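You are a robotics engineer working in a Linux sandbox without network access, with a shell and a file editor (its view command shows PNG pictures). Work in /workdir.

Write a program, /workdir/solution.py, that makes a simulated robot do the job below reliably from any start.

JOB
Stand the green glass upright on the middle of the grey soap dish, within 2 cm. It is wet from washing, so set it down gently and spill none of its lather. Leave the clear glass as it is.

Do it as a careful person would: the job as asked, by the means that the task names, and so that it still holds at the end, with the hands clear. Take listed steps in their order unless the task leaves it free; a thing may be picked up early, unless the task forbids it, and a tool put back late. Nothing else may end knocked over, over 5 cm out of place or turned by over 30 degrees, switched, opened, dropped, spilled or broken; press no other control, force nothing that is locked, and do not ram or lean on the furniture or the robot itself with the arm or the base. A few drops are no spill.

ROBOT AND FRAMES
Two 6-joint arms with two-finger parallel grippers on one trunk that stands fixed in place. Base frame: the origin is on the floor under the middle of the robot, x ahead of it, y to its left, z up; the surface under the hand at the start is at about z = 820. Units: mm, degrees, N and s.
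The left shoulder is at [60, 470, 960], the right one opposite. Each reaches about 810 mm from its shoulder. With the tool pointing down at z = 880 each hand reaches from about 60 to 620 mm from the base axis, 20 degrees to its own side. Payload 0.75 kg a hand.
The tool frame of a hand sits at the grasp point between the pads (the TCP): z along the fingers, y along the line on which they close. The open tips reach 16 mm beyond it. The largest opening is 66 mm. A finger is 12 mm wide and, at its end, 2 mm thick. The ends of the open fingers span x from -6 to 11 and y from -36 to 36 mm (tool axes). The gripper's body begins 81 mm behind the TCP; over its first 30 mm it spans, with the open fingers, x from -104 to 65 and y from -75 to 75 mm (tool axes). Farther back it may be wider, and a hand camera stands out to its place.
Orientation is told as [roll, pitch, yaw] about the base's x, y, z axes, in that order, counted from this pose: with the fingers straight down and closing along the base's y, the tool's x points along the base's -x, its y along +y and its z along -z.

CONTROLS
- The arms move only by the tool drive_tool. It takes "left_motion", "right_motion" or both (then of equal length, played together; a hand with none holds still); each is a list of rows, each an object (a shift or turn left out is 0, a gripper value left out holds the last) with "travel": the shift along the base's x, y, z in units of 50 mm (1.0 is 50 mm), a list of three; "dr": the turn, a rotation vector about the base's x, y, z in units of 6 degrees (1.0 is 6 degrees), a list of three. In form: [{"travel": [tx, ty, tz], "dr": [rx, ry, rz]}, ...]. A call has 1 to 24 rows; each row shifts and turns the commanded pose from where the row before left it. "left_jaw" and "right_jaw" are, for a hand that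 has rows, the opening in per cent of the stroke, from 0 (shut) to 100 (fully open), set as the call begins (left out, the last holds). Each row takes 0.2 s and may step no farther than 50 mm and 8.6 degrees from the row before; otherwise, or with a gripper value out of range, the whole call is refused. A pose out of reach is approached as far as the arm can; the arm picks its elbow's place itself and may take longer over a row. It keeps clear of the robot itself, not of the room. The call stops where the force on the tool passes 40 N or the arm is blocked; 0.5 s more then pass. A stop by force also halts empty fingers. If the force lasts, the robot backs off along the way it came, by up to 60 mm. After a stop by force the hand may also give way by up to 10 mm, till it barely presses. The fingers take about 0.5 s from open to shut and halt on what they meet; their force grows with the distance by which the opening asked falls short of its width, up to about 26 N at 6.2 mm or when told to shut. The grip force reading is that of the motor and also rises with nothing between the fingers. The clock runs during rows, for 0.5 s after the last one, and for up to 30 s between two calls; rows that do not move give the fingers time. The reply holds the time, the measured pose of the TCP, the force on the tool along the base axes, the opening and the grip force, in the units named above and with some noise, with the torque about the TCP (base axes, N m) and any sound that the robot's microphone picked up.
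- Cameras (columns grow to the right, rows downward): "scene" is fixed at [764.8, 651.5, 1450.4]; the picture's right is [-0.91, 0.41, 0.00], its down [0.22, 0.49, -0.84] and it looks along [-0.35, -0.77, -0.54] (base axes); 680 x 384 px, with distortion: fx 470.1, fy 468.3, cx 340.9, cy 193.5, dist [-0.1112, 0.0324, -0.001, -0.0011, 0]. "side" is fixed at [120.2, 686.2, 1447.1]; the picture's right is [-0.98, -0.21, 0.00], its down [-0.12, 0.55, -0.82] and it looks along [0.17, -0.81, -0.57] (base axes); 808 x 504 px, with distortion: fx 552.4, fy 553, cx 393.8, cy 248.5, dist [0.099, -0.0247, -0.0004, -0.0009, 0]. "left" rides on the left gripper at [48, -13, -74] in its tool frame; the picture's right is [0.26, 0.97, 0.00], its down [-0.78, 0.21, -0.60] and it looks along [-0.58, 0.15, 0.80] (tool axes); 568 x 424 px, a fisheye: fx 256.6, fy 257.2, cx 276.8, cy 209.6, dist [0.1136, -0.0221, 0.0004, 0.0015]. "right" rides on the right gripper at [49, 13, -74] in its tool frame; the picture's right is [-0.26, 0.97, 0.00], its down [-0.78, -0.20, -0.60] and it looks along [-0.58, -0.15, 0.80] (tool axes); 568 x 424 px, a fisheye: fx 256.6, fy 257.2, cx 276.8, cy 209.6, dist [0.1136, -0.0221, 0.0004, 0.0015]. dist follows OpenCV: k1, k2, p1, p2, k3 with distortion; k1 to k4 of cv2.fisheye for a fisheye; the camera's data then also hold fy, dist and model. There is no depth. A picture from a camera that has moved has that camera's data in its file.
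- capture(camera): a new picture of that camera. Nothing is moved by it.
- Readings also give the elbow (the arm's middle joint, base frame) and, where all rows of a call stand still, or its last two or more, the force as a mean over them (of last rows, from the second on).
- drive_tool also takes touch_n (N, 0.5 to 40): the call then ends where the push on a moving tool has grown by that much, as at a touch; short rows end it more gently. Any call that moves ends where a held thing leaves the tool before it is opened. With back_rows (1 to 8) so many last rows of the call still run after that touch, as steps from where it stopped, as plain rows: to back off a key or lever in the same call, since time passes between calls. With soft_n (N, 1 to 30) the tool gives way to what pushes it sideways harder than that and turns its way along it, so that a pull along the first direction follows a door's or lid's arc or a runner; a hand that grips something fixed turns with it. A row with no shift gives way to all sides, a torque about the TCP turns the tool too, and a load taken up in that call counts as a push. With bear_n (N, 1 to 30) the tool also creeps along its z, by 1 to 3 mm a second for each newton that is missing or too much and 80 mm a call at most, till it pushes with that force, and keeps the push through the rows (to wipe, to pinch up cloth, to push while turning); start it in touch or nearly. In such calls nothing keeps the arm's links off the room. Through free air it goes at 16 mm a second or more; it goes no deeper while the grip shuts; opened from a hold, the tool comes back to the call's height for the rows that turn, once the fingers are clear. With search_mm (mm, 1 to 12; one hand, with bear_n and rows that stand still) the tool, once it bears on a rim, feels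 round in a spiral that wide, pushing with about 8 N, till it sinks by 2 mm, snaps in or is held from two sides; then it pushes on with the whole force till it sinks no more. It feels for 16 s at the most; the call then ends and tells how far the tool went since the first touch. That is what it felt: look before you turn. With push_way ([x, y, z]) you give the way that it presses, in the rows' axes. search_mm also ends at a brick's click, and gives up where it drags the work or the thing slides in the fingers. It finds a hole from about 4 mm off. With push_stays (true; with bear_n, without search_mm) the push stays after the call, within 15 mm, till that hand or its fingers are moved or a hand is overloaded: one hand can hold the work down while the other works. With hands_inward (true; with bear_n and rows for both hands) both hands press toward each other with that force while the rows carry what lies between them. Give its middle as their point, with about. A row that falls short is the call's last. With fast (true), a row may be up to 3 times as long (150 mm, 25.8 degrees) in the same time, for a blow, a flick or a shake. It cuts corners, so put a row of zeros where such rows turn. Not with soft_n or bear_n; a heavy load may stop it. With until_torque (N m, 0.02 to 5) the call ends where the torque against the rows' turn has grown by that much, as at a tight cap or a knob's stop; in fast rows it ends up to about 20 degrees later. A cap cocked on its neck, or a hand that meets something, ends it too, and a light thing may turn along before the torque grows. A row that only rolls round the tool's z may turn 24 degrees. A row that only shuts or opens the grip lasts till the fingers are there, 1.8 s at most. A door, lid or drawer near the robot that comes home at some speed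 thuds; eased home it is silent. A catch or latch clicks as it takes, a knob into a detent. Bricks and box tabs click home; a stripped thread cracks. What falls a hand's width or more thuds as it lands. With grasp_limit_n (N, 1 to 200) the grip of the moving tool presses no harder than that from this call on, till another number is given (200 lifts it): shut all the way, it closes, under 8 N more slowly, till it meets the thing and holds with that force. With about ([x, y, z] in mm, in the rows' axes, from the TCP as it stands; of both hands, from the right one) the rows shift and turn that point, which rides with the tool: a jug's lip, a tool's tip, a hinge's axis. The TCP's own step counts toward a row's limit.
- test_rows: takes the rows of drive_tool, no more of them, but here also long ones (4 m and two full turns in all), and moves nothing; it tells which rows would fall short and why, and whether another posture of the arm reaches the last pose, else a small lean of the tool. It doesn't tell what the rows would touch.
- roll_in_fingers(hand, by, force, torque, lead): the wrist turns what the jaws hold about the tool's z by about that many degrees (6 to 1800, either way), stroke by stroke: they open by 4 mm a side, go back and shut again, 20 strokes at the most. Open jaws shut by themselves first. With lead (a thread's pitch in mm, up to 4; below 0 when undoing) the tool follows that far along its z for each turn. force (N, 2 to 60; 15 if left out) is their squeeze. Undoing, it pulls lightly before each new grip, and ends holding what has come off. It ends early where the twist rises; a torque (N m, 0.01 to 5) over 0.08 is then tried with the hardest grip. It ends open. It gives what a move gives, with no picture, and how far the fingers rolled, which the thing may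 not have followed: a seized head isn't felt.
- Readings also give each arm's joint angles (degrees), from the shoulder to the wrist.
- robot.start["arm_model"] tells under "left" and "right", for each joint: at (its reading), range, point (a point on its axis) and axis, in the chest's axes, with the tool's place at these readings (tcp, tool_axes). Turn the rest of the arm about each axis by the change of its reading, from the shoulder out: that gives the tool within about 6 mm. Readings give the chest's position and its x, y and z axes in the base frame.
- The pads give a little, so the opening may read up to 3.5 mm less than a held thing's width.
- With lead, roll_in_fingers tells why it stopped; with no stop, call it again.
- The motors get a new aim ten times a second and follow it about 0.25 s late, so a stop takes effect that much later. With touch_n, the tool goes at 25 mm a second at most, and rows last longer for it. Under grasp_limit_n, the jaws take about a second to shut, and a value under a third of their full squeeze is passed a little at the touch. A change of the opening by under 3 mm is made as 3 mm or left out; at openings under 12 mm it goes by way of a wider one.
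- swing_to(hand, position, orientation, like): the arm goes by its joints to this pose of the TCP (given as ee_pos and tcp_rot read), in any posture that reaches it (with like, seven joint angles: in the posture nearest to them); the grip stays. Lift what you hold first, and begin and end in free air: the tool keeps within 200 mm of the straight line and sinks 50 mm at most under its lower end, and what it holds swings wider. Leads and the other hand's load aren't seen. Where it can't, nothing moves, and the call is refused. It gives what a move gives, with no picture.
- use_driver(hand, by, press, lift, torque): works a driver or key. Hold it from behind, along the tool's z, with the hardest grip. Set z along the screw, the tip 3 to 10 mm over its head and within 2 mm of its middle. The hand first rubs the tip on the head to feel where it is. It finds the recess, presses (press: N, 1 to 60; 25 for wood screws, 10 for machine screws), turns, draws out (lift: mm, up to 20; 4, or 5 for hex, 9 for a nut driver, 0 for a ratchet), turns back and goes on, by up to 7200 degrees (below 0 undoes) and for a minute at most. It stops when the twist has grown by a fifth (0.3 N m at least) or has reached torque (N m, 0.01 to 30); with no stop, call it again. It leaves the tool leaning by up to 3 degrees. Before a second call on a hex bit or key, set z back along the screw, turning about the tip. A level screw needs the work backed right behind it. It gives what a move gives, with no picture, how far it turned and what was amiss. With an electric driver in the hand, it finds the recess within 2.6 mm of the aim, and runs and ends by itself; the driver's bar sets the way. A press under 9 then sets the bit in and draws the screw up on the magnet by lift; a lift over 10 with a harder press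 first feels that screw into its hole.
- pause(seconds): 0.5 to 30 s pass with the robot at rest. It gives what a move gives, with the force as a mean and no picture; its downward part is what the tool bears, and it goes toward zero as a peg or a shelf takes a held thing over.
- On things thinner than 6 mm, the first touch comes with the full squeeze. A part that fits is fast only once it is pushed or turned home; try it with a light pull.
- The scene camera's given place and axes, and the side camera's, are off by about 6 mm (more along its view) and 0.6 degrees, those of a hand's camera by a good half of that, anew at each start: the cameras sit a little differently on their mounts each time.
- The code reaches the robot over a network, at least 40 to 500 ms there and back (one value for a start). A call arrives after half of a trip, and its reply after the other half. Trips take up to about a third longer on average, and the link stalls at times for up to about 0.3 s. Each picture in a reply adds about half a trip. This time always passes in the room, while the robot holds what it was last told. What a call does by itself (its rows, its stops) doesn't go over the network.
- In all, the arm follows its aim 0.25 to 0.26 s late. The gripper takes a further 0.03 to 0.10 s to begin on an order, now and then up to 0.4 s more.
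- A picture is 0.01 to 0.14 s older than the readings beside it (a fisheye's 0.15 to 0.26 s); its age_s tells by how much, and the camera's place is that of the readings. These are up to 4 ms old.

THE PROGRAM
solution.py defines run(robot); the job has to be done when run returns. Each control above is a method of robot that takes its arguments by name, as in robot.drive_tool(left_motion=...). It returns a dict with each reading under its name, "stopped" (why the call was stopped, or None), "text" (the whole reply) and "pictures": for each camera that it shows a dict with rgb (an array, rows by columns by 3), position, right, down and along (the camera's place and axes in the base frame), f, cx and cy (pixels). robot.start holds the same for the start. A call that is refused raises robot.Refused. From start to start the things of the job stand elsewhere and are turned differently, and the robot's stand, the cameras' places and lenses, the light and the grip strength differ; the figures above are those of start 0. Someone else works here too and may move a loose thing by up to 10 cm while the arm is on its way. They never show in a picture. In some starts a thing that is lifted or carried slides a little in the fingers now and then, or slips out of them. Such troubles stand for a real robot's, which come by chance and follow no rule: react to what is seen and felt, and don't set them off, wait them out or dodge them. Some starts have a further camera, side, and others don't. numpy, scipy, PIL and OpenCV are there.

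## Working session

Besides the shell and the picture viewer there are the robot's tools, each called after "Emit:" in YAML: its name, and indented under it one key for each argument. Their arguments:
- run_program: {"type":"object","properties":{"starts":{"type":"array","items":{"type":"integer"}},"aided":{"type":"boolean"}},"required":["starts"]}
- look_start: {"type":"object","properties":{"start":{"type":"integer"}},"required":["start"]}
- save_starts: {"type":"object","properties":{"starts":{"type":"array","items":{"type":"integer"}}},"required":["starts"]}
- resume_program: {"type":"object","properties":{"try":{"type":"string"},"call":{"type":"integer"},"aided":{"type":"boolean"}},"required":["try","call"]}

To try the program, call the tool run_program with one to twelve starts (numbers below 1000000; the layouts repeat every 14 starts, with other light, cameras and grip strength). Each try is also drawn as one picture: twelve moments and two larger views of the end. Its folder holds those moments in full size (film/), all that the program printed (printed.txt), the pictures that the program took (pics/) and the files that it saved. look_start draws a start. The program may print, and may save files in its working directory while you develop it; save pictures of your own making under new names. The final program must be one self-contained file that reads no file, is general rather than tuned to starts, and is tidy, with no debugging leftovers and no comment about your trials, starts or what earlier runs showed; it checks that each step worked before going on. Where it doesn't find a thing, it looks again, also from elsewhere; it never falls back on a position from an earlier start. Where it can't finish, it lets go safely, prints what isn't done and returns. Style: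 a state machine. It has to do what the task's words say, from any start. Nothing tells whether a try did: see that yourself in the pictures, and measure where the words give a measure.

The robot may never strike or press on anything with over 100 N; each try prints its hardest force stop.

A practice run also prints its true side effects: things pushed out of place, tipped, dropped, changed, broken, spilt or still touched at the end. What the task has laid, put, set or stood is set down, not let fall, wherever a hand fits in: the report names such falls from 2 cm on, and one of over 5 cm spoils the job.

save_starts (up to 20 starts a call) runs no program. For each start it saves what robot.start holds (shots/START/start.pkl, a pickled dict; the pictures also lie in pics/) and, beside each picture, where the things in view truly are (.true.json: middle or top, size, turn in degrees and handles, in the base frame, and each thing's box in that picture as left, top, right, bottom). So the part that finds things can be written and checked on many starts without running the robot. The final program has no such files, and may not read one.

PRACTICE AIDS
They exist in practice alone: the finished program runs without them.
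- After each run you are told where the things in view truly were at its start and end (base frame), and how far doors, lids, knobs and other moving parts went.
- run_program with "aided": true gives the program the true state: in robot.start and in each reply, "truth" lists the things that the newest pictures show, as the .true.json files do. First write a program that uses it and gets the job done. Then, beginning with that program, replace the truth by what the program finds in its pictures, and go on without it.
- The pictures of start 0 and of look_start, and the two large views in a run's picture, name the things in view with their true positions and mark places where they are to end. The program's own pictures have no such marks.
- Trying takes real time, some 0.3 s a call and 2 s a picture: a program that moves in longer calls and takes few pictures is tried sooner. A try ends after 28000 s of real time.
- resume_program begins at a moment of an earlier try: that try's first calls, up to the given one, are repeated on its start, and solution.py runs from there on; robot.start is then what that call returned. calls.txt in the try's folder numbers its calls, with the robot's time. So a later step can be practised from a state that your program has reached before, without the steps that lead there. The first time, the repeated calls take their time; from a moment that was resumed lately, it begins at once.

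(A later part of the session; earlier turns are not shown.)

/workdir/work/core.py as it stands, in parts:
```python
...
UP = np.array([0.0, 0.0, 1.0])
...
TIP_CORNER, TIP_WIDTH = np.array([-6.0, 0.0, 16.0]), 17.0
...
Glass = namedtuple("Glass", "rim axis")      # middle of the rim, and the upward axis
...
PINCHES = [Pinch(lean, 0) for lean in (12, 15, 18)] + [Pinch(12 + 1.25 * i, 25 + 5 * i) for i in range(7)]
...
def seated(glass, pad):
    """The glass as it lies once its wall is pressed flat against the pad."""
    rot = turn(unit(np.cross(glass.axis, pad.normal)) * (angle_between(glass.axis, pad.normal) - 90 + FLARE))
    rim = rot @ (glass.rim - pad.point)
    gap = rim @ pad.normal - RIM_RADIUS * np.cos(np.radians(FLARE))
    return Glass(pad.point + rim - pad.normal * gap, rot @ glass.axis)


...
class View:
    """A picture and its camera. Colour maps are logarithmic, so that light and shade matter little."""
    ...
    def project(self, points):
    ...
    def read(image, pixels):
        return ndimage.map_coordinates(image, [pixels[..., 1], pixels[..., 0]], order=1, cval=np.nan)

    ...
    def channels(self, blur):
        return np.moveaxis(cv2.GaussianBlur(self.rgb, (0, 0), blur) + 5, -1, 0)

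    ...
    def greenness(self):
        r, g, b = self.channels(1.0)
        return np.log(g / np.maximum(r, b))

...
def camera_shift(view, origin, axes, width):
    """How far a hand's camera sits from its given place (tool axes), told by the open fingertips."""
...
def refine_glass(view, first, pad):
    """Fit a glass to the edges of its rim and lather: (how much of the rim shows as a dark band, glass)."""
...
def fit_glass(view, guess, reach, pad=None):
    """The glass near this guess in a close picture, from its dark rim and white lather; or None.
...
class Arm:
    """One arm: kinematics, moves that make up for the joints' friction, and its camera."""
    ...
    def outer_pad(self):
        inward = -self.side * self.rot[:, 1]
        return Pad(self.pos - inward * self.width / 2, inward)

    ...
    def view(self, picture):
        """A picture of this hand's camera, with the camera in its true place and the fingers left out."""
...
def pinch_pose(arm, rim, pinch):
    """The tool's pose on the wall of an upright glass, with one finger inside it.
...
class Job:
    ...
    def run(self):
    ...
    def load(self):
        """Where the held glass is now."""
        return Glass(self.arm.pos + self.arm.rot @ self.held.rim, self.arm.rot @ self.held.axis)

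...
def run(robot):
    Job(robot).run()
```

Emit:
run_program:
  starts: [1120,2131,3142,4153,5164,6175,7186,8197,9208,10219,11230,12241]

```text
start 1120: the program ran to its end; ended at 102 s after 57 calls; force stops 0; side effects: none; picture: runs/037_start1120/film.png
truly, at the start (base frame, mm): glass middle [694.0, -426.0, 857.0], turned -161.0 degrees; soap dish middle [301.0, 194.0, 832.0], turned -100.0 degrees; white lid middle [585.0, 395.0, 1030.0], turned -60.0 degrees; microfibre cloth middle [534.0, -477.0, 827.0], its own corners [[467.0, -398.0, 821.0], [465.0, -411.0, 823.0], [461.0, -409.0, 827.0], [472.0, -401.0, 831.0]], 27% lying open; water bottle middle [585.0, 395.0, 926.0], turned -60.0 degrees
truly, at the end (base frame, mm): glass middle [296.0, 197.0, 867.0], turned -107.0 degrees; soap dish middle [301.0, 194.0, 832.0], turned -100.0 degrees; white lid middle [585.0, 395.0, 1030.0], turned -60.0 degrees; water bottle middle [585.0, 395.0, 926.0], turned -60.0 degrees; microfibre cloth middle [534.0, -477.0, 827.0], its own corners [[467.0, -398.0, 821.0], [465.0, -411.0, 823.0], [461.0, -409.0, 827.0], [472.0, -401.0, 831.0]], 27% lying open; dish soap pump middle [673.0, 449.0, 991.0], slid to -0.0 (shut 0.0, open 15.0); top right drawer middle [431.0, 370.0, 664.0], slid to 0.0 (shut 0.0, open 380.0); paper bag middle [572.0, 597.0, 881.0]; dish soap bottle middle [675.0, 455.0, 889.0], turned -70.0 degrees
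truly, parts that move: dish soap pump slides from 0 (shut) to 15 (open) mm: -0 at the start, -0 to -0 on the way, -0 at the end; top right drawer slides from 0 (shut) to 380 (open) mm: 0 at the start, 0 to 0 on the way, 0 at the end; foam soap pump slides from 0 (shut) to 15 (open) mm: -0 at the start, -0 to -0 on the way, -0 at the end; socket lid turns from 0 (shut) to 100 (open) degrees: -0 at the start, -0 to -0 on the way, -0 at the end; tap lever turns from 0 (shut) to 25 (open) degrees: -0 at the start, -0 to -0 on the way, -0 at the end; temperature lever turns from -45 (shut) to 45 (open) degrees: -3 at the start, -3 to -3 on the way, -3 at the end; drain stopper turns from 0 (shut) to 90 (open) degrees: 90 at the start, 90 to 90 on the way, 90 at the end
The green glass stands on the soap dish, 4 mm from its middle.

start 2131: the program ran to its end; ended at 98 s after 56 calls; force stops 0; side effects: none; picture: runs/037_start2131/film.png
truly, at the start (base frame, mm): glass middle [710.0, -373.0, 857.0], turned 57.0 degrees; soap dish middle [340.0, 200.0, 832.0], turned 180.0 degrees; microfibre cloth middle [534.0, -427.0, 827.0], its own corners [[467.0, -348.0, 821.0], [465.0, -361.0, 823.0], [461.0, -359.0, 827.0], [472.0, -351.0, 831.0]], 27% lying open; glass middle [685.0, -515.0, 862.0], turned -90.0 degrees; drain stopper middle [628.0, -98.0, 669.0], turned to 90.0 degrees (shut 0.0, open 90.0); notice card middle [477.0, -620.0, 820.0], turned -90.0 degrees
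truly, at the end (base frame, mm): glass middle [340.0, 199.0, 867.0], turned 111.0 degrees; soap dish middle [340.0, 200.0, 832.0], turned 180.0 degrees; white lid middle [585.0, 445.0, 1030.0], turned -60.0 degrees; water bottle middle [585.0, 445.0, 926.0], turned -60.0 degrees; microfibre cloth middle [534.0, -427.0, 827.0], its own corners [[467.0, -348.0, 821.0], [465.0, -361.0, 823.0], [461.0, -359.0, 827.0], [472.0, -351.0, 831.0]], 27% lying open; dish soap pump middle [673.0, 499.0, 991.0], slid to -0.0 (shut 0.0, open 15.0); top right drawer middle [431.0, 420.0, 664.0], slid to 0.0 (shut 0.0, open 380.0); notice card middle [477.0, -620.0, 820.0], turned -90.0 degrees
truly, parts that move: drain stopper turns from 0 (shut) to 90 (open) degrees: 90 at the start, 90 to 90 on the way, 90 at the end; dish soap pump slides from 0 (shut) to 15 (open) mm: -0 at the start, -0 to -0 on the way, -0 at the end; top right drawer slides from 0 (shut) to 380 (open) mm: 0 at the start, 0 to 0 on the way, 0 at the end; foam soap pump slides from 0 (shut) to 15 (open) mm: -0 at the start, -0 to -0 on the way, -0 at the end; socket lid turns from 0 (shut) to 100 (open) degrees: -0 at the start, -0 to -0 on the way, -0 at the end; tap lever turns from 0 (shut) to 25 (open) degrees: -0 at the start, -0 to -0 on the way, -0 at the end; temperature lever turns from -45 (shut) to 45 (open) degrees: -3 at the start, -3 to -3 on the way, -3 at the end
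The green glass stands on the soap dish, 2 mm from its middle.

start 3142: the program ran to its end; ended at 129 s after 87 calls; force stops 3, the hardest at 40 N; side effects: none; picture: runs/037_start3142/film.png
truly, at the start (base frame, mm): glass middle [786.0, -393.0, 857.0], turned -138.0 degrees; soap dish middle [422.0, 159.0, 832.0], turned -126.0 degrees; microfibre cloth middle [534.0, -427.0, 827.0], its own corners [[467.0, -348.0, 821.0], [465.0, -361.0, 823.0], [461.0, -359.0, 827.0], [472.0, -351.0, 831.0]], 27% lying open
truly, at the end (base frame, mm): glass middle [426.0, 161.0, 867.0], turned -73.0 degrees; soap dish middle [422.0, 159.0, 832.0], turned -126.0 degrees; white lid middle [585.0, 445.0, 1030.0], turned -60.0 degrees; water bottle middle [585.0, 445.0, 926.0], turned -60.0 degrees; microfibre cloth middle [534.0, -427.0, 827.0], its own corners [[467.0, -348.0, 821.0], [465.0, -361.0, 823.0], [461.0, -359.0, 827.0], [472.0, -351.0, 831.0]], 27% lying open; dish soap pump middle [673.0, 499.0, 991.0], slid to -0.0 (shut 0.0, open 15.0); notice card middle [477.0, -620.0, 820.0], turned -90.0 degrees
truly, parts that move: dish soap pump slides from 0 (shut) to 15 (open) mm: -0 at the start, -0 to -0 on the way, -0 at the end; top right drawer slides from 0 (shut) to 380 (open) mm: 0 at the start, 0 to 0 on the way, 0 at the end; tap lever turns from 0 (shut) to 25 (open) degrees: -0 at the start, -0 to -0 on the way, -0 at the end; temperature lever turns from -45 (shut) to 45 (open) degrees: -3 at the start, -3 to -3 on the way, -3 at the end; drain stopper turns from 0 (shut) to 90 (open) degrees: 90 at the start, 90 to 90 on the way, 90 at the end; foam soap pump slides from 0 (shut) to 15 (open) mm: -0 at the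 start, -0 to -0 on the way, -0 at the end; socket lid turns from 0 (shut) to 100 (open) degrees: -0 at the start, -0 to -0 on the way, -0 at the end
The green glass stands on the soap dish, 5 mm from its middle.

start 4153: the program ran to its end; ended at 128 s after 73 calls; force stops 0; side effects: none; picture: runs/037_start4153/film.png
truly, at the start (base frame, mm): glass middle [761.0, -399.0, 857.0], turned 164.0 degrees; soap dish middle [424.0, 213.0, 832.0], turned 16.0 degrees
truly, at the end (base frame, mm): glass middle [425.0, 215.0, 867.0], turned -122.0 degrees; soap dish middle [424.0, 213.0, 832.0], turned 16.0 degrees; white lid middle [635.0, 445.0, 1030.0], turned -60.0 degrees; water bottle middle [635.0, 445.0, 926.0], turned -60.0 degrees; microfibre cloth middle [584.0, -427.0, 827.0], its own corners [[517.0, -348.0, 821.0], [515.0, -361.0, 823.0], [511.0, -359.0, 827.0], [522.0, -351.0, 831.0]], 27% lying open
truly, parts that move: drain stopper turns from 0 (shut) to 90 (open) degrees: 90 at the start, 90 to 90 on the way, 90 at the end; tap lever turns from 0 (shut) to 25 (open) degrees: -0 at the start, -0 to -0 on the way, -0 at the end; temperature lever turns from -45 (shut) to 45 (open) degrees: -3 at the start, -3 to -3 on the way, -3 at the end; foam soap pump slides from 0 (shut) to 15 (open) mm: -0 at the start, -0 to -0 on the way, -0 at the end; socket lid turns from 0 (shut) to 100 (open) degrees: -0 at the start, -0 to -0 on the way, -0 at the end; dish soap pump slides from 0 (shut) to 15 (open) mm: -0 at the start, -0 to -0 on the way, -0 at the end
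The green glass stands on the soap dish, 2 mm from its middle.

start 5164: the program ran to its end; ended at 106 s after 56 calls; force stops 0; side effects: none; picture: runs/037_start5164/film.png
truly, at the start (base frame, mm): glass middle [667.0, -365.0, 857.0], turned -92.0 degrees; soap dish middle [297.0, 150.0, 832.0], turned -27.0 degrees; microfibre cloth middle [534.0, -427.0, 827.0], its own corners [[467.0, -348.0, 821.0], [465.0, -361.0, 823.0], [461.0, -359.0, 827.0], [472.0, -351.0, 831.0]], 27% lying open; notice card middle [477.0, -620.0, 820.0], turned -90.0 degrees; glass middle [684.0, -533.0, 862.0], turned -90.0 degrees; white lid middle [585.0, 445.0, 1030.0], turned -60.0 degrees
truly, at the end (base frame, mm): glass middle [299.0, 151.0, 867.0], turned -40.0 degrees; soap dish middle [297.0, 150.0, 832.0], turned -27.0 degrees; white lid middle [585.0, 445.0, 1030.0], turned -60.0 degrees; water bottle middle [585.0, 445.0, 926.0], turned -60.0 degrees; microfibre cloth middle [534.0, -427.0, 827.0], its own corners [[467.0, -348.0, 821.0], [465.0, -361.0, 823.0], [461.0, -359.0, 827.0], [472.0, -351.0, 831.0]], 27% lying open; dish soap pump middle [673.0, 499.0, 991.0], slid to -0.0 (shut 0.0, open 15.0); top right drawer middle [431.0, 420.0, 664.0], slid to 0.0 (shut 0.0, open 380.0); notice card middle [477.0, -620.0, 820.0], turned -90.0 degrees
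truly, parts that move: dish soap pump slides from 0 (shut) to 15 (open) mm: -0 at the start, -0 to -0 on the way, -0 at the end; top right drawer slides from 0 (shut) to 380 (open) mm: 0 at the start, 0 to 0 on the way, 0 at the end; foam soap pump slides from 0 (shut) to 15 (open) mm: -0 at the start, -0 to -0 on the way, -0 at the end; socket lid turns from 0 (shut) to 100 (open) degrees: -0 at the start, -0 to -0 on the way, -0 at the end; tap lever turns from 0 (shut) to 25 (open) degrees: -0 at the start, -0 to -0 on the way, -0 at the end; temperature lever turns from -45 (shut) to 45 (open) degrees: -3 at the start, -3 to -3 on the way, -3 at the end; drain stopper turns from 0 (shut) to 90 (open) degrees: 90 at the start, 90 to 90 on the way, 90 at the end
The green glass stands on the soap dish, 3 mm from its middle.

start 6175: the program ran to its end; ended at 90 s after 55 calls; force stops 0; side effects: none; picture: runs/037_start6175/film.png
truly, at the start (base frame, mm): glass middle [686.0, -400.0, 857.0], turned 21.0 degrees; soap dish middle [320.0, 156.0, 832.0], turned 82.0 degrees; microfibre cloth middle [534.0, -427.0, 827.0], its own corners [[467.0, -348.0, 821.0], [465.0, -361.0, 823.0], [461.0, -359.0, 827.0], [472.0, -351.0, 831.0]], 27% lying open; notice card middle [477.0, -620.0, 820.0], turned -90.0 degrees; glass middle [685.0, -512.0, 862.0], turned -90.0 degrees
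truly, at the end (base frame, mm): glass middle [315.0, 156.0, 867.0], turned 64.0 degrees; soap dish middle [320.0, 156.0, 832.0], turned 83.0 degrees; white lid middle [585.0, 445.0, 1030.0], turned -60.0 degrees; water bottle middle [585.0, 445.0, 926.0], turned -60.0 degrees; microfibre cloth middle [534.0, -427.0, 827.0], its own corners [[467.0, -348.0, 821.0], [465.0, -361.0, 823.0], [461.0, -359.0, 827.0], [472.0, -351.0, 831.0]], 27% lying open; dish soap pump middle [673.0, 499.0, 991.0], slid to -0.0 (shut 0.0, open 15.0); top right drawer middle [431.0, 420.0, 664.0], slid to 0.0 (shut 0.0, open 380.0); notice card middle [477.0, -620.0, 820.0], turned -90.0 degrees
truly, parts that move: dish soap pump slides from 0 (shut) to 15 (open) mm: -0 at the start, -0 to -0 on the way, -0 at the end; foam soap pump slides from 0 (shut) to 15 (open) mm: -0 at the start, -0 to -0 on the way, -0 at the end; socket lid turns from 0 (shut) to 100 (open) degrees: -0 at the start, -0 to -0 on the way, -0 at the end; tap lever turns from 0 (shut) to 25 (open) degrees: -0 at the start, -0 to -0 on the way, -0 at the end; temperature lever turns from -45 (shut) to 45 (open) degrees: -3 at the start, -3 to -3 on the way, -3 at the end; drain stopper turns from 0 (shut) to 90 (open) degrees: 90 at the start, 90 to 90 on the way, 90 at the end; top right drawer slides from 0 (shut) to 380 (open) mm: 0 at the start, 0 to 0 on the way, 0 at the end
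The green glass stands on the soap dish, 3 mm from its middle.

start 7186: the program ran to its end; ended at 84 s after 54 calls; force stops 0; side effects: none; picture: runs/037_start7186/film.png
truly, at the start (base frame, mm): glass middle [682.0, -403.0, 857.0], turned 62.0 degrees; soap dish middle [322.0, 171.0, 832.0], turned 70.0 degrees; microfibre cloth middle [534.0, -427.0, 827.0], its own corners [[467.0, -348.0, 821.0], [465.0, -361.0, 823.0], [461.0, -359.0, 827.0], [472.0, -351.0, 831.0]], 27% lying open
truly, at the end (base frame, mm): glass middle [321.0, 168.0, 867.0], turned 118.0 degrees; soap dish middle [322.0, 171.0, 832.0], turned 70.0 degrees; white lid middle [585.0, 445.0, 1030.0], turned -60.0 degrees; water bottle middle [585.0, 445.0, 926.0], turned -60.0 degrees; microfibre cloth middle [534.0, -427.0, 827.0], its own corners [[467.0, -348.0, 821.0], [465.0, -361.0, 823.0], [461.0, -359.0, 827.0], [472.0, -351.0, 831.0]], 27% lying open; dish soap pump middle [673.0, 499.0, 991.0], slid to -0.0 (shut 0.0, open 15.0); top right drawer middle [431.0, 420.0, 664.0], slid to 0.0 (shut 0.0, open 380.0); notice card middle [477.0, -620.0, 820.0], turned -90.0 degrees
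truly, parts that move: dish soap pump slides from 0 (shut) to 15 (open) mm: -0 at the start, -0 to -0 on the way, -0 at the end; foam soap pump slides from 0 (shut) to 15 (open) mm: -0 at the start, -0 to -0 on the way, -0 at the end; socket lid turns from 0 (shut) to 100 (open) degrees: -0 at the start, -0 to -0 on the way, -0 at the end; tap lever turns from 0 (shut) to 25 (open) degrees: -0 at the start, -0 to -0 on the way, -0 at the end; temperature lever turns from -45 (shut) to 45 (open) degrees: -3 at the start, -3 to -3 on the way, -3 at the end; drain stopper turns from 0 (shut) to 90 (open) degrees: 90 at the start, 90 to 90 on the way, 90 at the end; top right drawer slides from 0 (shut) to 380 (open) mm: 0 at the start, 0 to 0 on the way, 0 at the end
The green glass stands on the soap dish, 4 mm from its middle.

start 8197: the program ran to its end; ended at 132 s after 79 calls; force stops 0; side effects: none; picture: runs/037_start8197/film.png
truly, at the start (base frame, mm): glass middle [734.0, -397.0, 857.0], turned -80.0 degrees; soap dish middle [423.0, 261.0, 832.0], turned -18.0 degrees; microfibre cloth middle [584.0, -427.0, 827.0], its own corners [[517.0, -348.0, 821.0], [515.0, -361.0, 823.0], [511.0, -359.0, 827.0], [522.0, -351.0, 831.0]], 27% lying open
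truly, at the end (base frame, mm): glass middle [424.0, 263.0, 867.0], turned 9.0 degrees; soap dish middle [423.0, 261.0, 832.0], turned -18.0 degrees; white lid middle [635.0, 445.0, 1030.0], turned -60.0 degrees; water bottle middle [635.0, 445.0, 926.0], turned -60.0 degrees; microfibre cloth middle [584.0, -427.0, 827.0], its own corners [[517.0, -348.0, 821.0], [515.0, -361.0, 823.0], [511.0, -359.0, 827.0], [522.0, -351.0, 831.0]], 27% lying open
truly, parts that move: drain stopper turns from 0 (shut) to 90 (open) degrees: 90 at the start, 90 to 90 on the way, 90 at the end; tap lever turns from 0 (shut) to 25 (open) degrees: -0 at the start, -0 to -0 on the way, -0 at the end; temperature lever turns from -45 (shut) to 45 (open) degrees: -3 at the start, -3 to -3 on the way, -3 at the end; foam soap pump slides from 0 (shut) to 15 (open) mm: -0 at the start, -0 to -0 on the way, -0 at the end; socket lid turns from 0 (shut) to 100 (open) degrees: -0 at the start, -0 to -0 on the way, -0 at the end; top right drawer slides from 0 (shut) to 380 (open) mm: 0 at the start, 0 to 0 on the way, 0 at the end; dish soap pump slides from 0 (shut) to 15 (open) mm: -0 at the start, -0 to -0 on the way, -0 at the end
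The green glass stands on the soap dish, 4 mm from its middle.

start 9208: the program ran to its end; ended at 87 s after 55 calls; force stops 0; side effects: none; picture: runs/037_start9208/film.png
truly, at the start (base frame, mm): glass middle [690.0, -383.0, 857.0], turned -103.0 degrees; soap dish middle [338.0, 235.0, 832.0], turned -33.0 degrees; microfibre cloth middle [534.0, -427.0, 827.0], its own corners [[467.0, -348.0, 821.0], [465.0, -361.0, 823.0], [461.0, -359.0, 827.0], [472.0, -351.0, 831.0]], 27% lying open
truly, at the end (base frame, mm): glass middle [339.0, 241.0, 867.0], turned -42.0 degrees; soap dish middle [338.0, 235.0, 832.0], turned -33.0 degrees; white lid middle [585.0, 445.0, 1030.0], turned -60.0 degrees; water bottle middle [585.0, 445.0, 926.0], turned -60.0 degrees; microfibre cloth middle [534.0, -427.0, 827.0], its own corners [[467.0, -348.0, 821.0], [465.0, -361.0, 823.0], [461.0, -359.0, 827.0], [472.0, -351.0, 831.0]], 27% lying open; dish soap pump middle [673.0, 499.0, 991.0], slid to -0.0 (shut 0.0, open 15.0); top right drawer middle [431.0, 420.0, 664.0], slid to 0.0 (shut 0.0, open 380.0); notice card middle [477.0, -620.0, 820.0], turned -90.0 degrees
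truly, parts that move: dish soap pump slides from 0 (shut) to 15 (open) mm: -0 at the start, -0 to -0 on the way, -0 at the end; top right drawer slides from 0 (shut) to 380 (open) mm: 0 at the start, 0 to 0 on the way, 0 at the end; foam soap pump slides from 0 (shut) to 15 (open) mm: -0 at the start, -0 to -0 on the way, -0 at the end; socket lid turns from 0 (shut) to 100 (open) degrees: -0 at the start, -0 to -0 on the way, -0 at the end; tap lever turns from 0 (shut) to 25 (open) degrees: -0 at the start, -0 to -0 on the way, -0 at the end; temperature lever turns from -45 (shut) to 45 (open) degrees: -3 at the start, -3 to -3 on the way, -3 at the end; drain stopper turns from 0 (shut) to 90 (open) degrees: 90 at the start, 90 to 90 on the way, 90 at the end
The green glass stands on the soap dish, 7 mm from its middle.

start 10219: the program ran to its end; ended at 146 s after 81 calls; force stops 0; side effects: none; picture: runs/037_start10219/film.png
truly, at the start (base frame, mm): glass middle [761.0, -395.0, 857.0], turned -89.0 degrees; soap dish middle [367.0, 212.0, 832.0], turned 107.0 degrees; microfibre cloth middle [534.0, -427.0, 827.0], its own corners [[467.0, -348.0, 821.0], [465.0, -361.0, 823.0], [461.0, -359.0, 827.0], [472.0, -351.0, 831.0]], 27% lying open; white lid middle [585.0, 445.0, 1030.0], turned -60.0 degrees
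truly, at the end (base frame, mm): glass middle [363.0, 212.0, 867.0], turned -26.0 degrees; soap dish middle [367.0, 212.0, 832.0], turned 108.0 degrees; white lid middle [585.0, 445.0, 1030.0], turned -60.0 degrees; water bottle middle [585.0, 445.0, 926.0], turned -60.0 degrees; microfibre cloth middle [534.0, -427.0, 827.0], its own corners [[467.0, -348.0, 821.0], [465.0, -361.0, 823.0], [461.0, -359.0, 827.0], [472.0, -351.0, 831.0]], 27% lying open; dish soap pump middle [673.0, 499.0, 991.0], slid to -0.0 (shut 0.0, open 15.0); top right drawer middle [431.0, 420.0, 664.0], slid to 0.0 (shut 0.0, open 380.0); notice card middle [477.0, -620.0, 820.0], turned -90.0 degrees
truly, parts that move: dish soap pump slides from 0 (shut) to 15 (open) mm: -0 at the start, -0 to -0 on the way, -0 at the end; top right drawer slides from 0 (shut) to 380 (open) mm: 0 at the start, 0 to 0 on the way, 0 at the end; tap lever turns from 0 (shut) to 25 (open) degrees: -0 at the start, -0 to -0 on the way, -0 at the end; drain stopper turns from 0 (shut) to 90 (open) degrees: 90 at the start, 90 to 90 on the way, 90 at the end; temperature lever turns from -45 (shut) to 45 (open) degrees: -3 at the start, -3 to -3 on the way, -3 at the end; foam soap pump slides from 0 (shut) to 15 (open) mm: -0 at the start, -0 to -0 on the way, -0 at the end; socket lid turns from 0 (shut) to 100 (open) degrees: -0 at the start, -0 to -0 on the way, -0 at the end
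The green glass stands on the soap dish, 3 mm from its middle.

start 11230: the program ran to its end; ended at 107 s after 54 calls; force stops 0; side effects: none; picture: runs/037_start11230/film.png
truly, at the start (base frame, mm): glass middle [704.0, -426.0, 857.0], turned -179.0 degrees; soap dish middle [402.0, 137.0, 832.0], turned 97.0 degrees; microfibre cloth middle [534.0, -427.0, 827.0], its own corners [[467.0, -348.0, 821.0], [465.0, -361.0, 823.0], [461.0, -359.0, 827.0], [472.0, -351.0, 831.0]], 27% lying open; white lid middle [585.0, 445.0, 1030.0], turned -60.0 degrees; notice card middle [477.0, -620.0, 820.0], turned -90.0 degrees; water bottle middle [585.0, 445.0, 926.0], turned -60.0 degrees
truly, at the end (base frame, mm): glass middle [403.0, 137.0, 867.0], turned -93.0 degrees; soap dish middle [402.0, 137.0, 832.0], turned 97.0 degrees; white lid middle [585.0, 445.0, 1030.0], turned -60.0 degrees; water bottle middle [585.0, 445.0, 926.0], turned -60.0 degrees; microfibre cloth middle [534.0, -427.0, 827.0], its own corners [[467.0, -348.0, 821.0], [465.0, -361.0, 823.0], [461.0, -359.0, 827.0], [472.0, -351.0, 831.0]], 27% lying open; dish soap pump middle [673.0, 499.0, 991.0], slid to -0.0 (shut 0.0, open 15.0); notice card middle [477.0, -620.0, 820.0], turned -90.0 degrees
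truly, parts that move: dish soap pump slides from 0 (shut) to 15 (open) mm: -0 at the start, -0 to -0 on the way, -0 at the end; foam soap pump slides from 0 (shut) to 15 (open) mm: -0 at the start, -0 to -0 on the way, -0 at the end; socket lid turns from 0 (shut) to 100 (open) degrees: -0 at the start, -0 to -0 on the way, -0 at the end; tap lever turns from 0 (shut) to 25 (open) degrees: -0 at the start, -0 to -0 on the way, -0 at the end; temperature lever turns from -45 (shut) to 45 (open) degrees: -3 at the start, -3 to -3 on the way, -3 at the end; drain stopper turns from 0 (shut) to 90 (open) degrees: 90 at the start, 90 to 90 on the way, 90 at the end
The green glass stands on the soap dish, 2 mm from its middle.

start 12241: the program ran to its end; ended at 96 s after 58 calls; force stops 0; side effects: none; picture: runs/037_start12241/film.png
truly, at the start (base frame, mm): glass middle [671.0, -386.0, 857.0], turned 28.0 degrees; soap dish middle [324.0, 156.0, 832.0], turned 178.0 degrees; microfibre cloth middle [534.0, -427.0, 827.0], its own corners [[467.0, -348.0, 821.0], [465.0, -361.0, 823.0], [461.0, -359.0, 827.0], [472.0, -351.0, 831.0]], 27% lying open
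truly, at the end (base frame, mm): glass middle [322.0, 154.0, 867.0], turned 81.0 degrees; soap dish middle [324.0, 156.0, 832.0], turned 178.0 degrees; white lid middle [585.0, 445.0, 1030.0], turned -60.0 degrees; water bottle middle [585.0, 445.0, 926.0], turned -60.0 degrees; microfibre cloth middle [534.0, -427.0, 827.0], its own corners [[467.0, -348.0, 821.0], [465.0, -361.0, 823.0], [461.0, -359.0, 827.0], [472.0, -351.0, 831.0]], 27% lying open; dish soap pump middle [673.0, 499.0, 991.0], slid to -0.0 (shut 0.0, open 15.0); top right drawer middle [431.0, 420.0, 664.0], slid to 0.0 (shut 0.0, open 380.0); notice card middle [477.0, -620.0, 820.0], turned -90.0 degrees
truly, parts that move: dish soap pump slides from 0 (shut) to 15 (open) mm: -0 at the start, -0 to -0 on the way, -0 at the end; top right drawer slides from 0 (shut) to 380 (open) mm: 0 at the start, 0 to 0 on the way, 0 at the end; foam soap pump slides from 0 (shut) to 15 (open) mm: -0 at the start, -0 to -0 on the way, -0 at the end; socket lid turns from 0 (shut) to 100 (open) degrees: -0 at the start, -0 to -0 on the way, -0 at the end; tap lever turns from 0 (shut) to 25 (open) degrees: -0 at the start, -0 to -0 on the way, -0 at the end; temperature lever turns from -45 (shut) to 45 (open) degrees: -3 at the start, -3 to -3 on the way, -3 at the end; drain stopper turns from 0 (shut) to 90 (open) degrees: 90 at the start, 90 to 90 on the way, 90 at the end
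The green glass stands on the soap dish, 3 mm from its middle.
```

```bash
cd /workdir && ls runs/036_start118 runs/036_start118/pics | head -40; sed -n 1,30p runs/036_start118/calls.txt | cut -c1-200
```

```text
runs/036_start118:
calls.txt
film
film.png
pics
printed.txt
solution.py

runs/036_start118/pics:
000_left.json
000_left.png
000_right.json
000_right.png
000_scene.json
000_scene.png
000_side.json
000_side.png
004_right.json
004_right.png
006_right.json
006_right.png
009_right.json
009_right.png
011_right.json
011_right.png
019_right.json
019_right.png
023_right.json
023_right.png
039_right.json
039_right.png
042_right.json
042_right.png
044_right.json
044_right.png
047_right.json
047_right.png
053_right.json
053_right.png
056_right.json
1 4.0 s drive_tool
2 8.6 s drive_tool
3 8.8 s capture
4 10.9 s drive_tool
5 11.1 s capture
6 13.9 s drive_tool
7 14.1 s capture
8 15.8 s drive_tool
9 15.9 s capture
10 17.7 s drive_tool
11 18.6 s drive_tool
12 20.8 s drive_tool
13 21.9 s drive_tool
14 23.1 s drive_tool
15 24.3 s drive_tool
16 24.5 s capture
17 26.4 s drive_tool
18 29.9 s drive_tool
19 30.1 s capture
20 32.0 s drive_tool
21 33.1 s drive_tool
22 34.2 s drive_tool
23 35.3 s drive_tool
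24 36.3 s drive_tool
25 37.4 s drive_tool
26 38.5 s drive_tool
27 39.5 s drive_tool
28 40.6 s drive_tool
29 41.9 s drive_tool
30 44.4 s drive_tool
```

```bash
cd /workdir/work && cat > slides.py <<'EOF'
import sys,glob,json,pickle,multiprocessing as mp; sys.path.insert(0,'/workdir/work')
from core import *; from PIL import Image
st=pickle.load(open(glob.glob('/workdir/shots/*/start.pkl')[0],'rb'))
class F: start=st
def pic(p):
    d=json.load(open(p[:-4]+'.json')); d['rgb']=np.array(Image.open(p).convert('RGB')); return d
def one(run):
    out=[]; arms={h:Arm(F,h) for h in('left','right')}
    for h,a in arms.items():
        a.width=66; a.camera_shift=np.zeros(3); d=pic(f'{run}/pics/000_{h}.png'); a.view(d)
        a.camera_shift=camera_shift(View(d),a.pos,a.rot,66)
    for p in sorted(glob.glob(run+'/pics/*.png')):
        k,h=p.split('/')[-1][:-4].split('_')[:2]
        if h not in arms or k=='000': continue
        a=arms[h]; a.width=3; v=a.view(pic(p)); raw=View(pic(p)); raw.eye=v.eye
        P=np.array([[10,s*y,z] for s in(-1,1) for y,z in((5,4),(6,0),(7,-5),(8,-10))],float)
        px=raw.project(a.pos+P@a.rot.T); L=raw.read(raw.channels(1).max(0),px); G=raw.read(raw.greenness(),px)
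        if L.max()>0.55*np.percentile(raw.rgb.max(-1),90) or G.max()>0.12: continue
        best=None
        for pinch in (PINCHES[0],PINCHES[4],PINCHES[6]):
            rim=np.array([600,400.*a.side,895]); pos,rot=pinch_pose(a,rim,pinch)
            g=seated(Glass(a.pos+a.rot@rot.T@(rim-pos),a.rot@rot.T@UP),a.outer_pad())
            r=fit_glass(v,g,12,a.outer_pad())
            if r is not None:
                q=refine_glass(v,r,a.outer_pad())[0]
                if best is None or q>best[0]: best=q,r
            if h=='left' or best and best[0]>0.65: break
        if best is None: out.append(f'{k}{h[0]}:?'); continue
        r=best[1]; rim=a.rot.T@(r.rim-a.pos); ax=a.rot.T@r.axis
        out.append(f'{k}{h[0]}:{(rim-TIP_CORNER)@ax:.0f}'+('t' if abs(ax[0])>0.3 else ''))
    return run.split('start')[-1]+' '+' '.join(out)
for l in mp.get_context('fork').Pool(2).imap(one,sorted(glob.glob('/workdir/runs/03[567]_*'))): print(l,flush=True)
EOF
time python slides.py; cd /workdir; cmp solution.py work/core.py && cmp solution.py runs/037_start1120/solution.py && echo same; cat runs/03[567]_*/printed.txt | grep -v "stands on the soap dish" | sort | uniq -c
```

```text
100 016r:42 019r:34 040l:41 048l:41 052l:41 057l:41
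101 019r:45 022r:41 041l:-17 043l:41 048l:43 052l:40 057l:40
102 015r:42 018r:42 040l:40 045l:48 049l:43 054l:45
103 014r:38 017r:34 041l:39 046l:42 050l:41 055l:30
104 018r:21t 053r:33 059r:34 081l:39 086l:40 089l:40 094l:40
105 017r:30t 019r:31t 038r:38 043r:42 046r:35 066l:-18 069l:40 074l:43 078l:45 081l:43
106 015r:40 018r:39 042l:40 047l:42 051l:43 056l:43
107 033r:? 038r:41 046r:40 049r:41 070l:38 075l:39 079l:40 084l:40
96 008r:39 016r:40 019r:22 035l:-9 040l:39 047l:35 051l:36 054l:35
97 015r:30t 018r:30t 046r:38 049r:30 065l:39 070l:44 074l:42 077l:42
98 013r:39 016r:34 038l:41 045l:41 049l:37 054l:43
99 015r:38 018r:39 039l:41 046l:36 050l:37 055l:37
108 016r:37 019r:37 038l:-16 040l:42 046l:40 050l:40 055l:42
109 016r:33t 019r:31t 043r:37 046r:22 064l:-16 067l:39 073l:42 077l:44 082l:43
110 016r:40 019r:38 036l:-11 049l:41 053l:43 057l:42
111 016r:29t 019r:29t 044r:45 047r:42 068l:37 075l:37 079l:38 081l:38
112 016r:39 019r:36 040l:38 046l:40 050l:38 054l:32
113 016r:41 019r:41 049l:38 053l:39 057l:39
114 016r:42 019r:39 038l:39 043l:40 047l:41 050l:41
115 014r:44 017r:42 036l:12t 038l:37 043l:40 047l:41 052l:41
116 014r:43 017r:39 033l:39 038l:43 042l:43 047l:42
117 015r:41 018r:41 046l:37 050l:38 054l:37
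118 019r:21t 023r:25t 053r:41 056r:40 072l:32 078l:36 082l:32 086l:32
119 018r:33t 020r:34t 046r:44 049r:42 071l:-17 073l:41 078l:42 082l:44 085l:44
10219 047r:39 050r:37 073l:37 080l:39 084l:41 088l:39
1120 018r:36 021r:36 050l:39 054l:40 059l:40
11230 015r:39 018r:36 040l:37 045l:39 049l:40 053l:40
12241 016r:41 019r:42 040l:39 048l:40 052l:41 057l:41
2131 018r:40 021r:39 048l:41 052l:43 057l:42
3142 054r:43 057r:42 079l:39 084l:41 087l:41
4153 015r:27t 018r:21t 039r:38 042r:38 060l:-18 062l:39 067l:42 071l:25 077l:26
5164 015r:43 018r:41 038l:-19 048l:36 052l:29 057l:27
6175 014r:40 017r:41 045l:40 049l:41 054l:40
7186 008r:39 015r:36 018r:36 039l:39 044l:44 047l:43 052l:43
8197 016r:30t 019r:30t 048r:41 051r:41 073l:40 078l:43 082l:44 085l:46
9208 015r:41 018r:41 036l:-17 039l:38 046l:42 050l:43 053l:42
same
real	3m49.402s
user	7m21.894s
sys	0m9.682s
```

```bash
cd /workdir && ls runs | cut -d_ -f1 | uniq -c | tr -s ' \n' ' '; echo; ls runs | head -3; head -c 700 runs/$(ls runs | head -1)/solution.py; echo ...; python -c "import solution; print('imports ok')"; grep -n -i "start [0-9]\|trial run\|debug\|truth\|pickle\|open(" solution.py
```

```text
 1 002 1 003 1 004 1 005 2 006 3 007 1 008 1 009 2 010 2 011 1 014 4 015 4 016 2 017 4 018 6 019 6 020 6 021 1 022 1 023 12 024 12 025 6 026 2 027 12 028 3 029 12 030 1 031 8 032 4 033 6 034 12 035 12 036 12 037 
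002_start1
003_start1
004_start1
import numpy as np, pickle, time
from scipy.spatial.transform import Rotation as Rot
R0=np.diag([-1.,1,-1])
def pose(r,h): return np.array(r[h+'_ee_pos']), Rot.from_euler('xyz',r[h+'_tcp_rot'],degrees=True).as_matrix()@R0
def ori(yaw,tilt,roll=0):
    return Rot.from_euler('z',yaw,degrees=True).as_matrix()@Rot.from_euler('y',-tilt,degrees=True).as_matrix()@R0@Rot.from_euler('z',roll,degrees=True).as_matrix()
def run(robot):
    log=[]
    st={'r':robot.start}
    cmd={h:pose(robot.start,h) for h in ('left','right')}
    def note(tag,r,h='right'):
        st['r']=r; log.append((tag,r,cmd[h]))
        p,R=pose(r,h)
        print(tag,'t',r['time_s'],'stop',r['stopped'],'err',np.round(p-cmd[h][0...
imports ok
```

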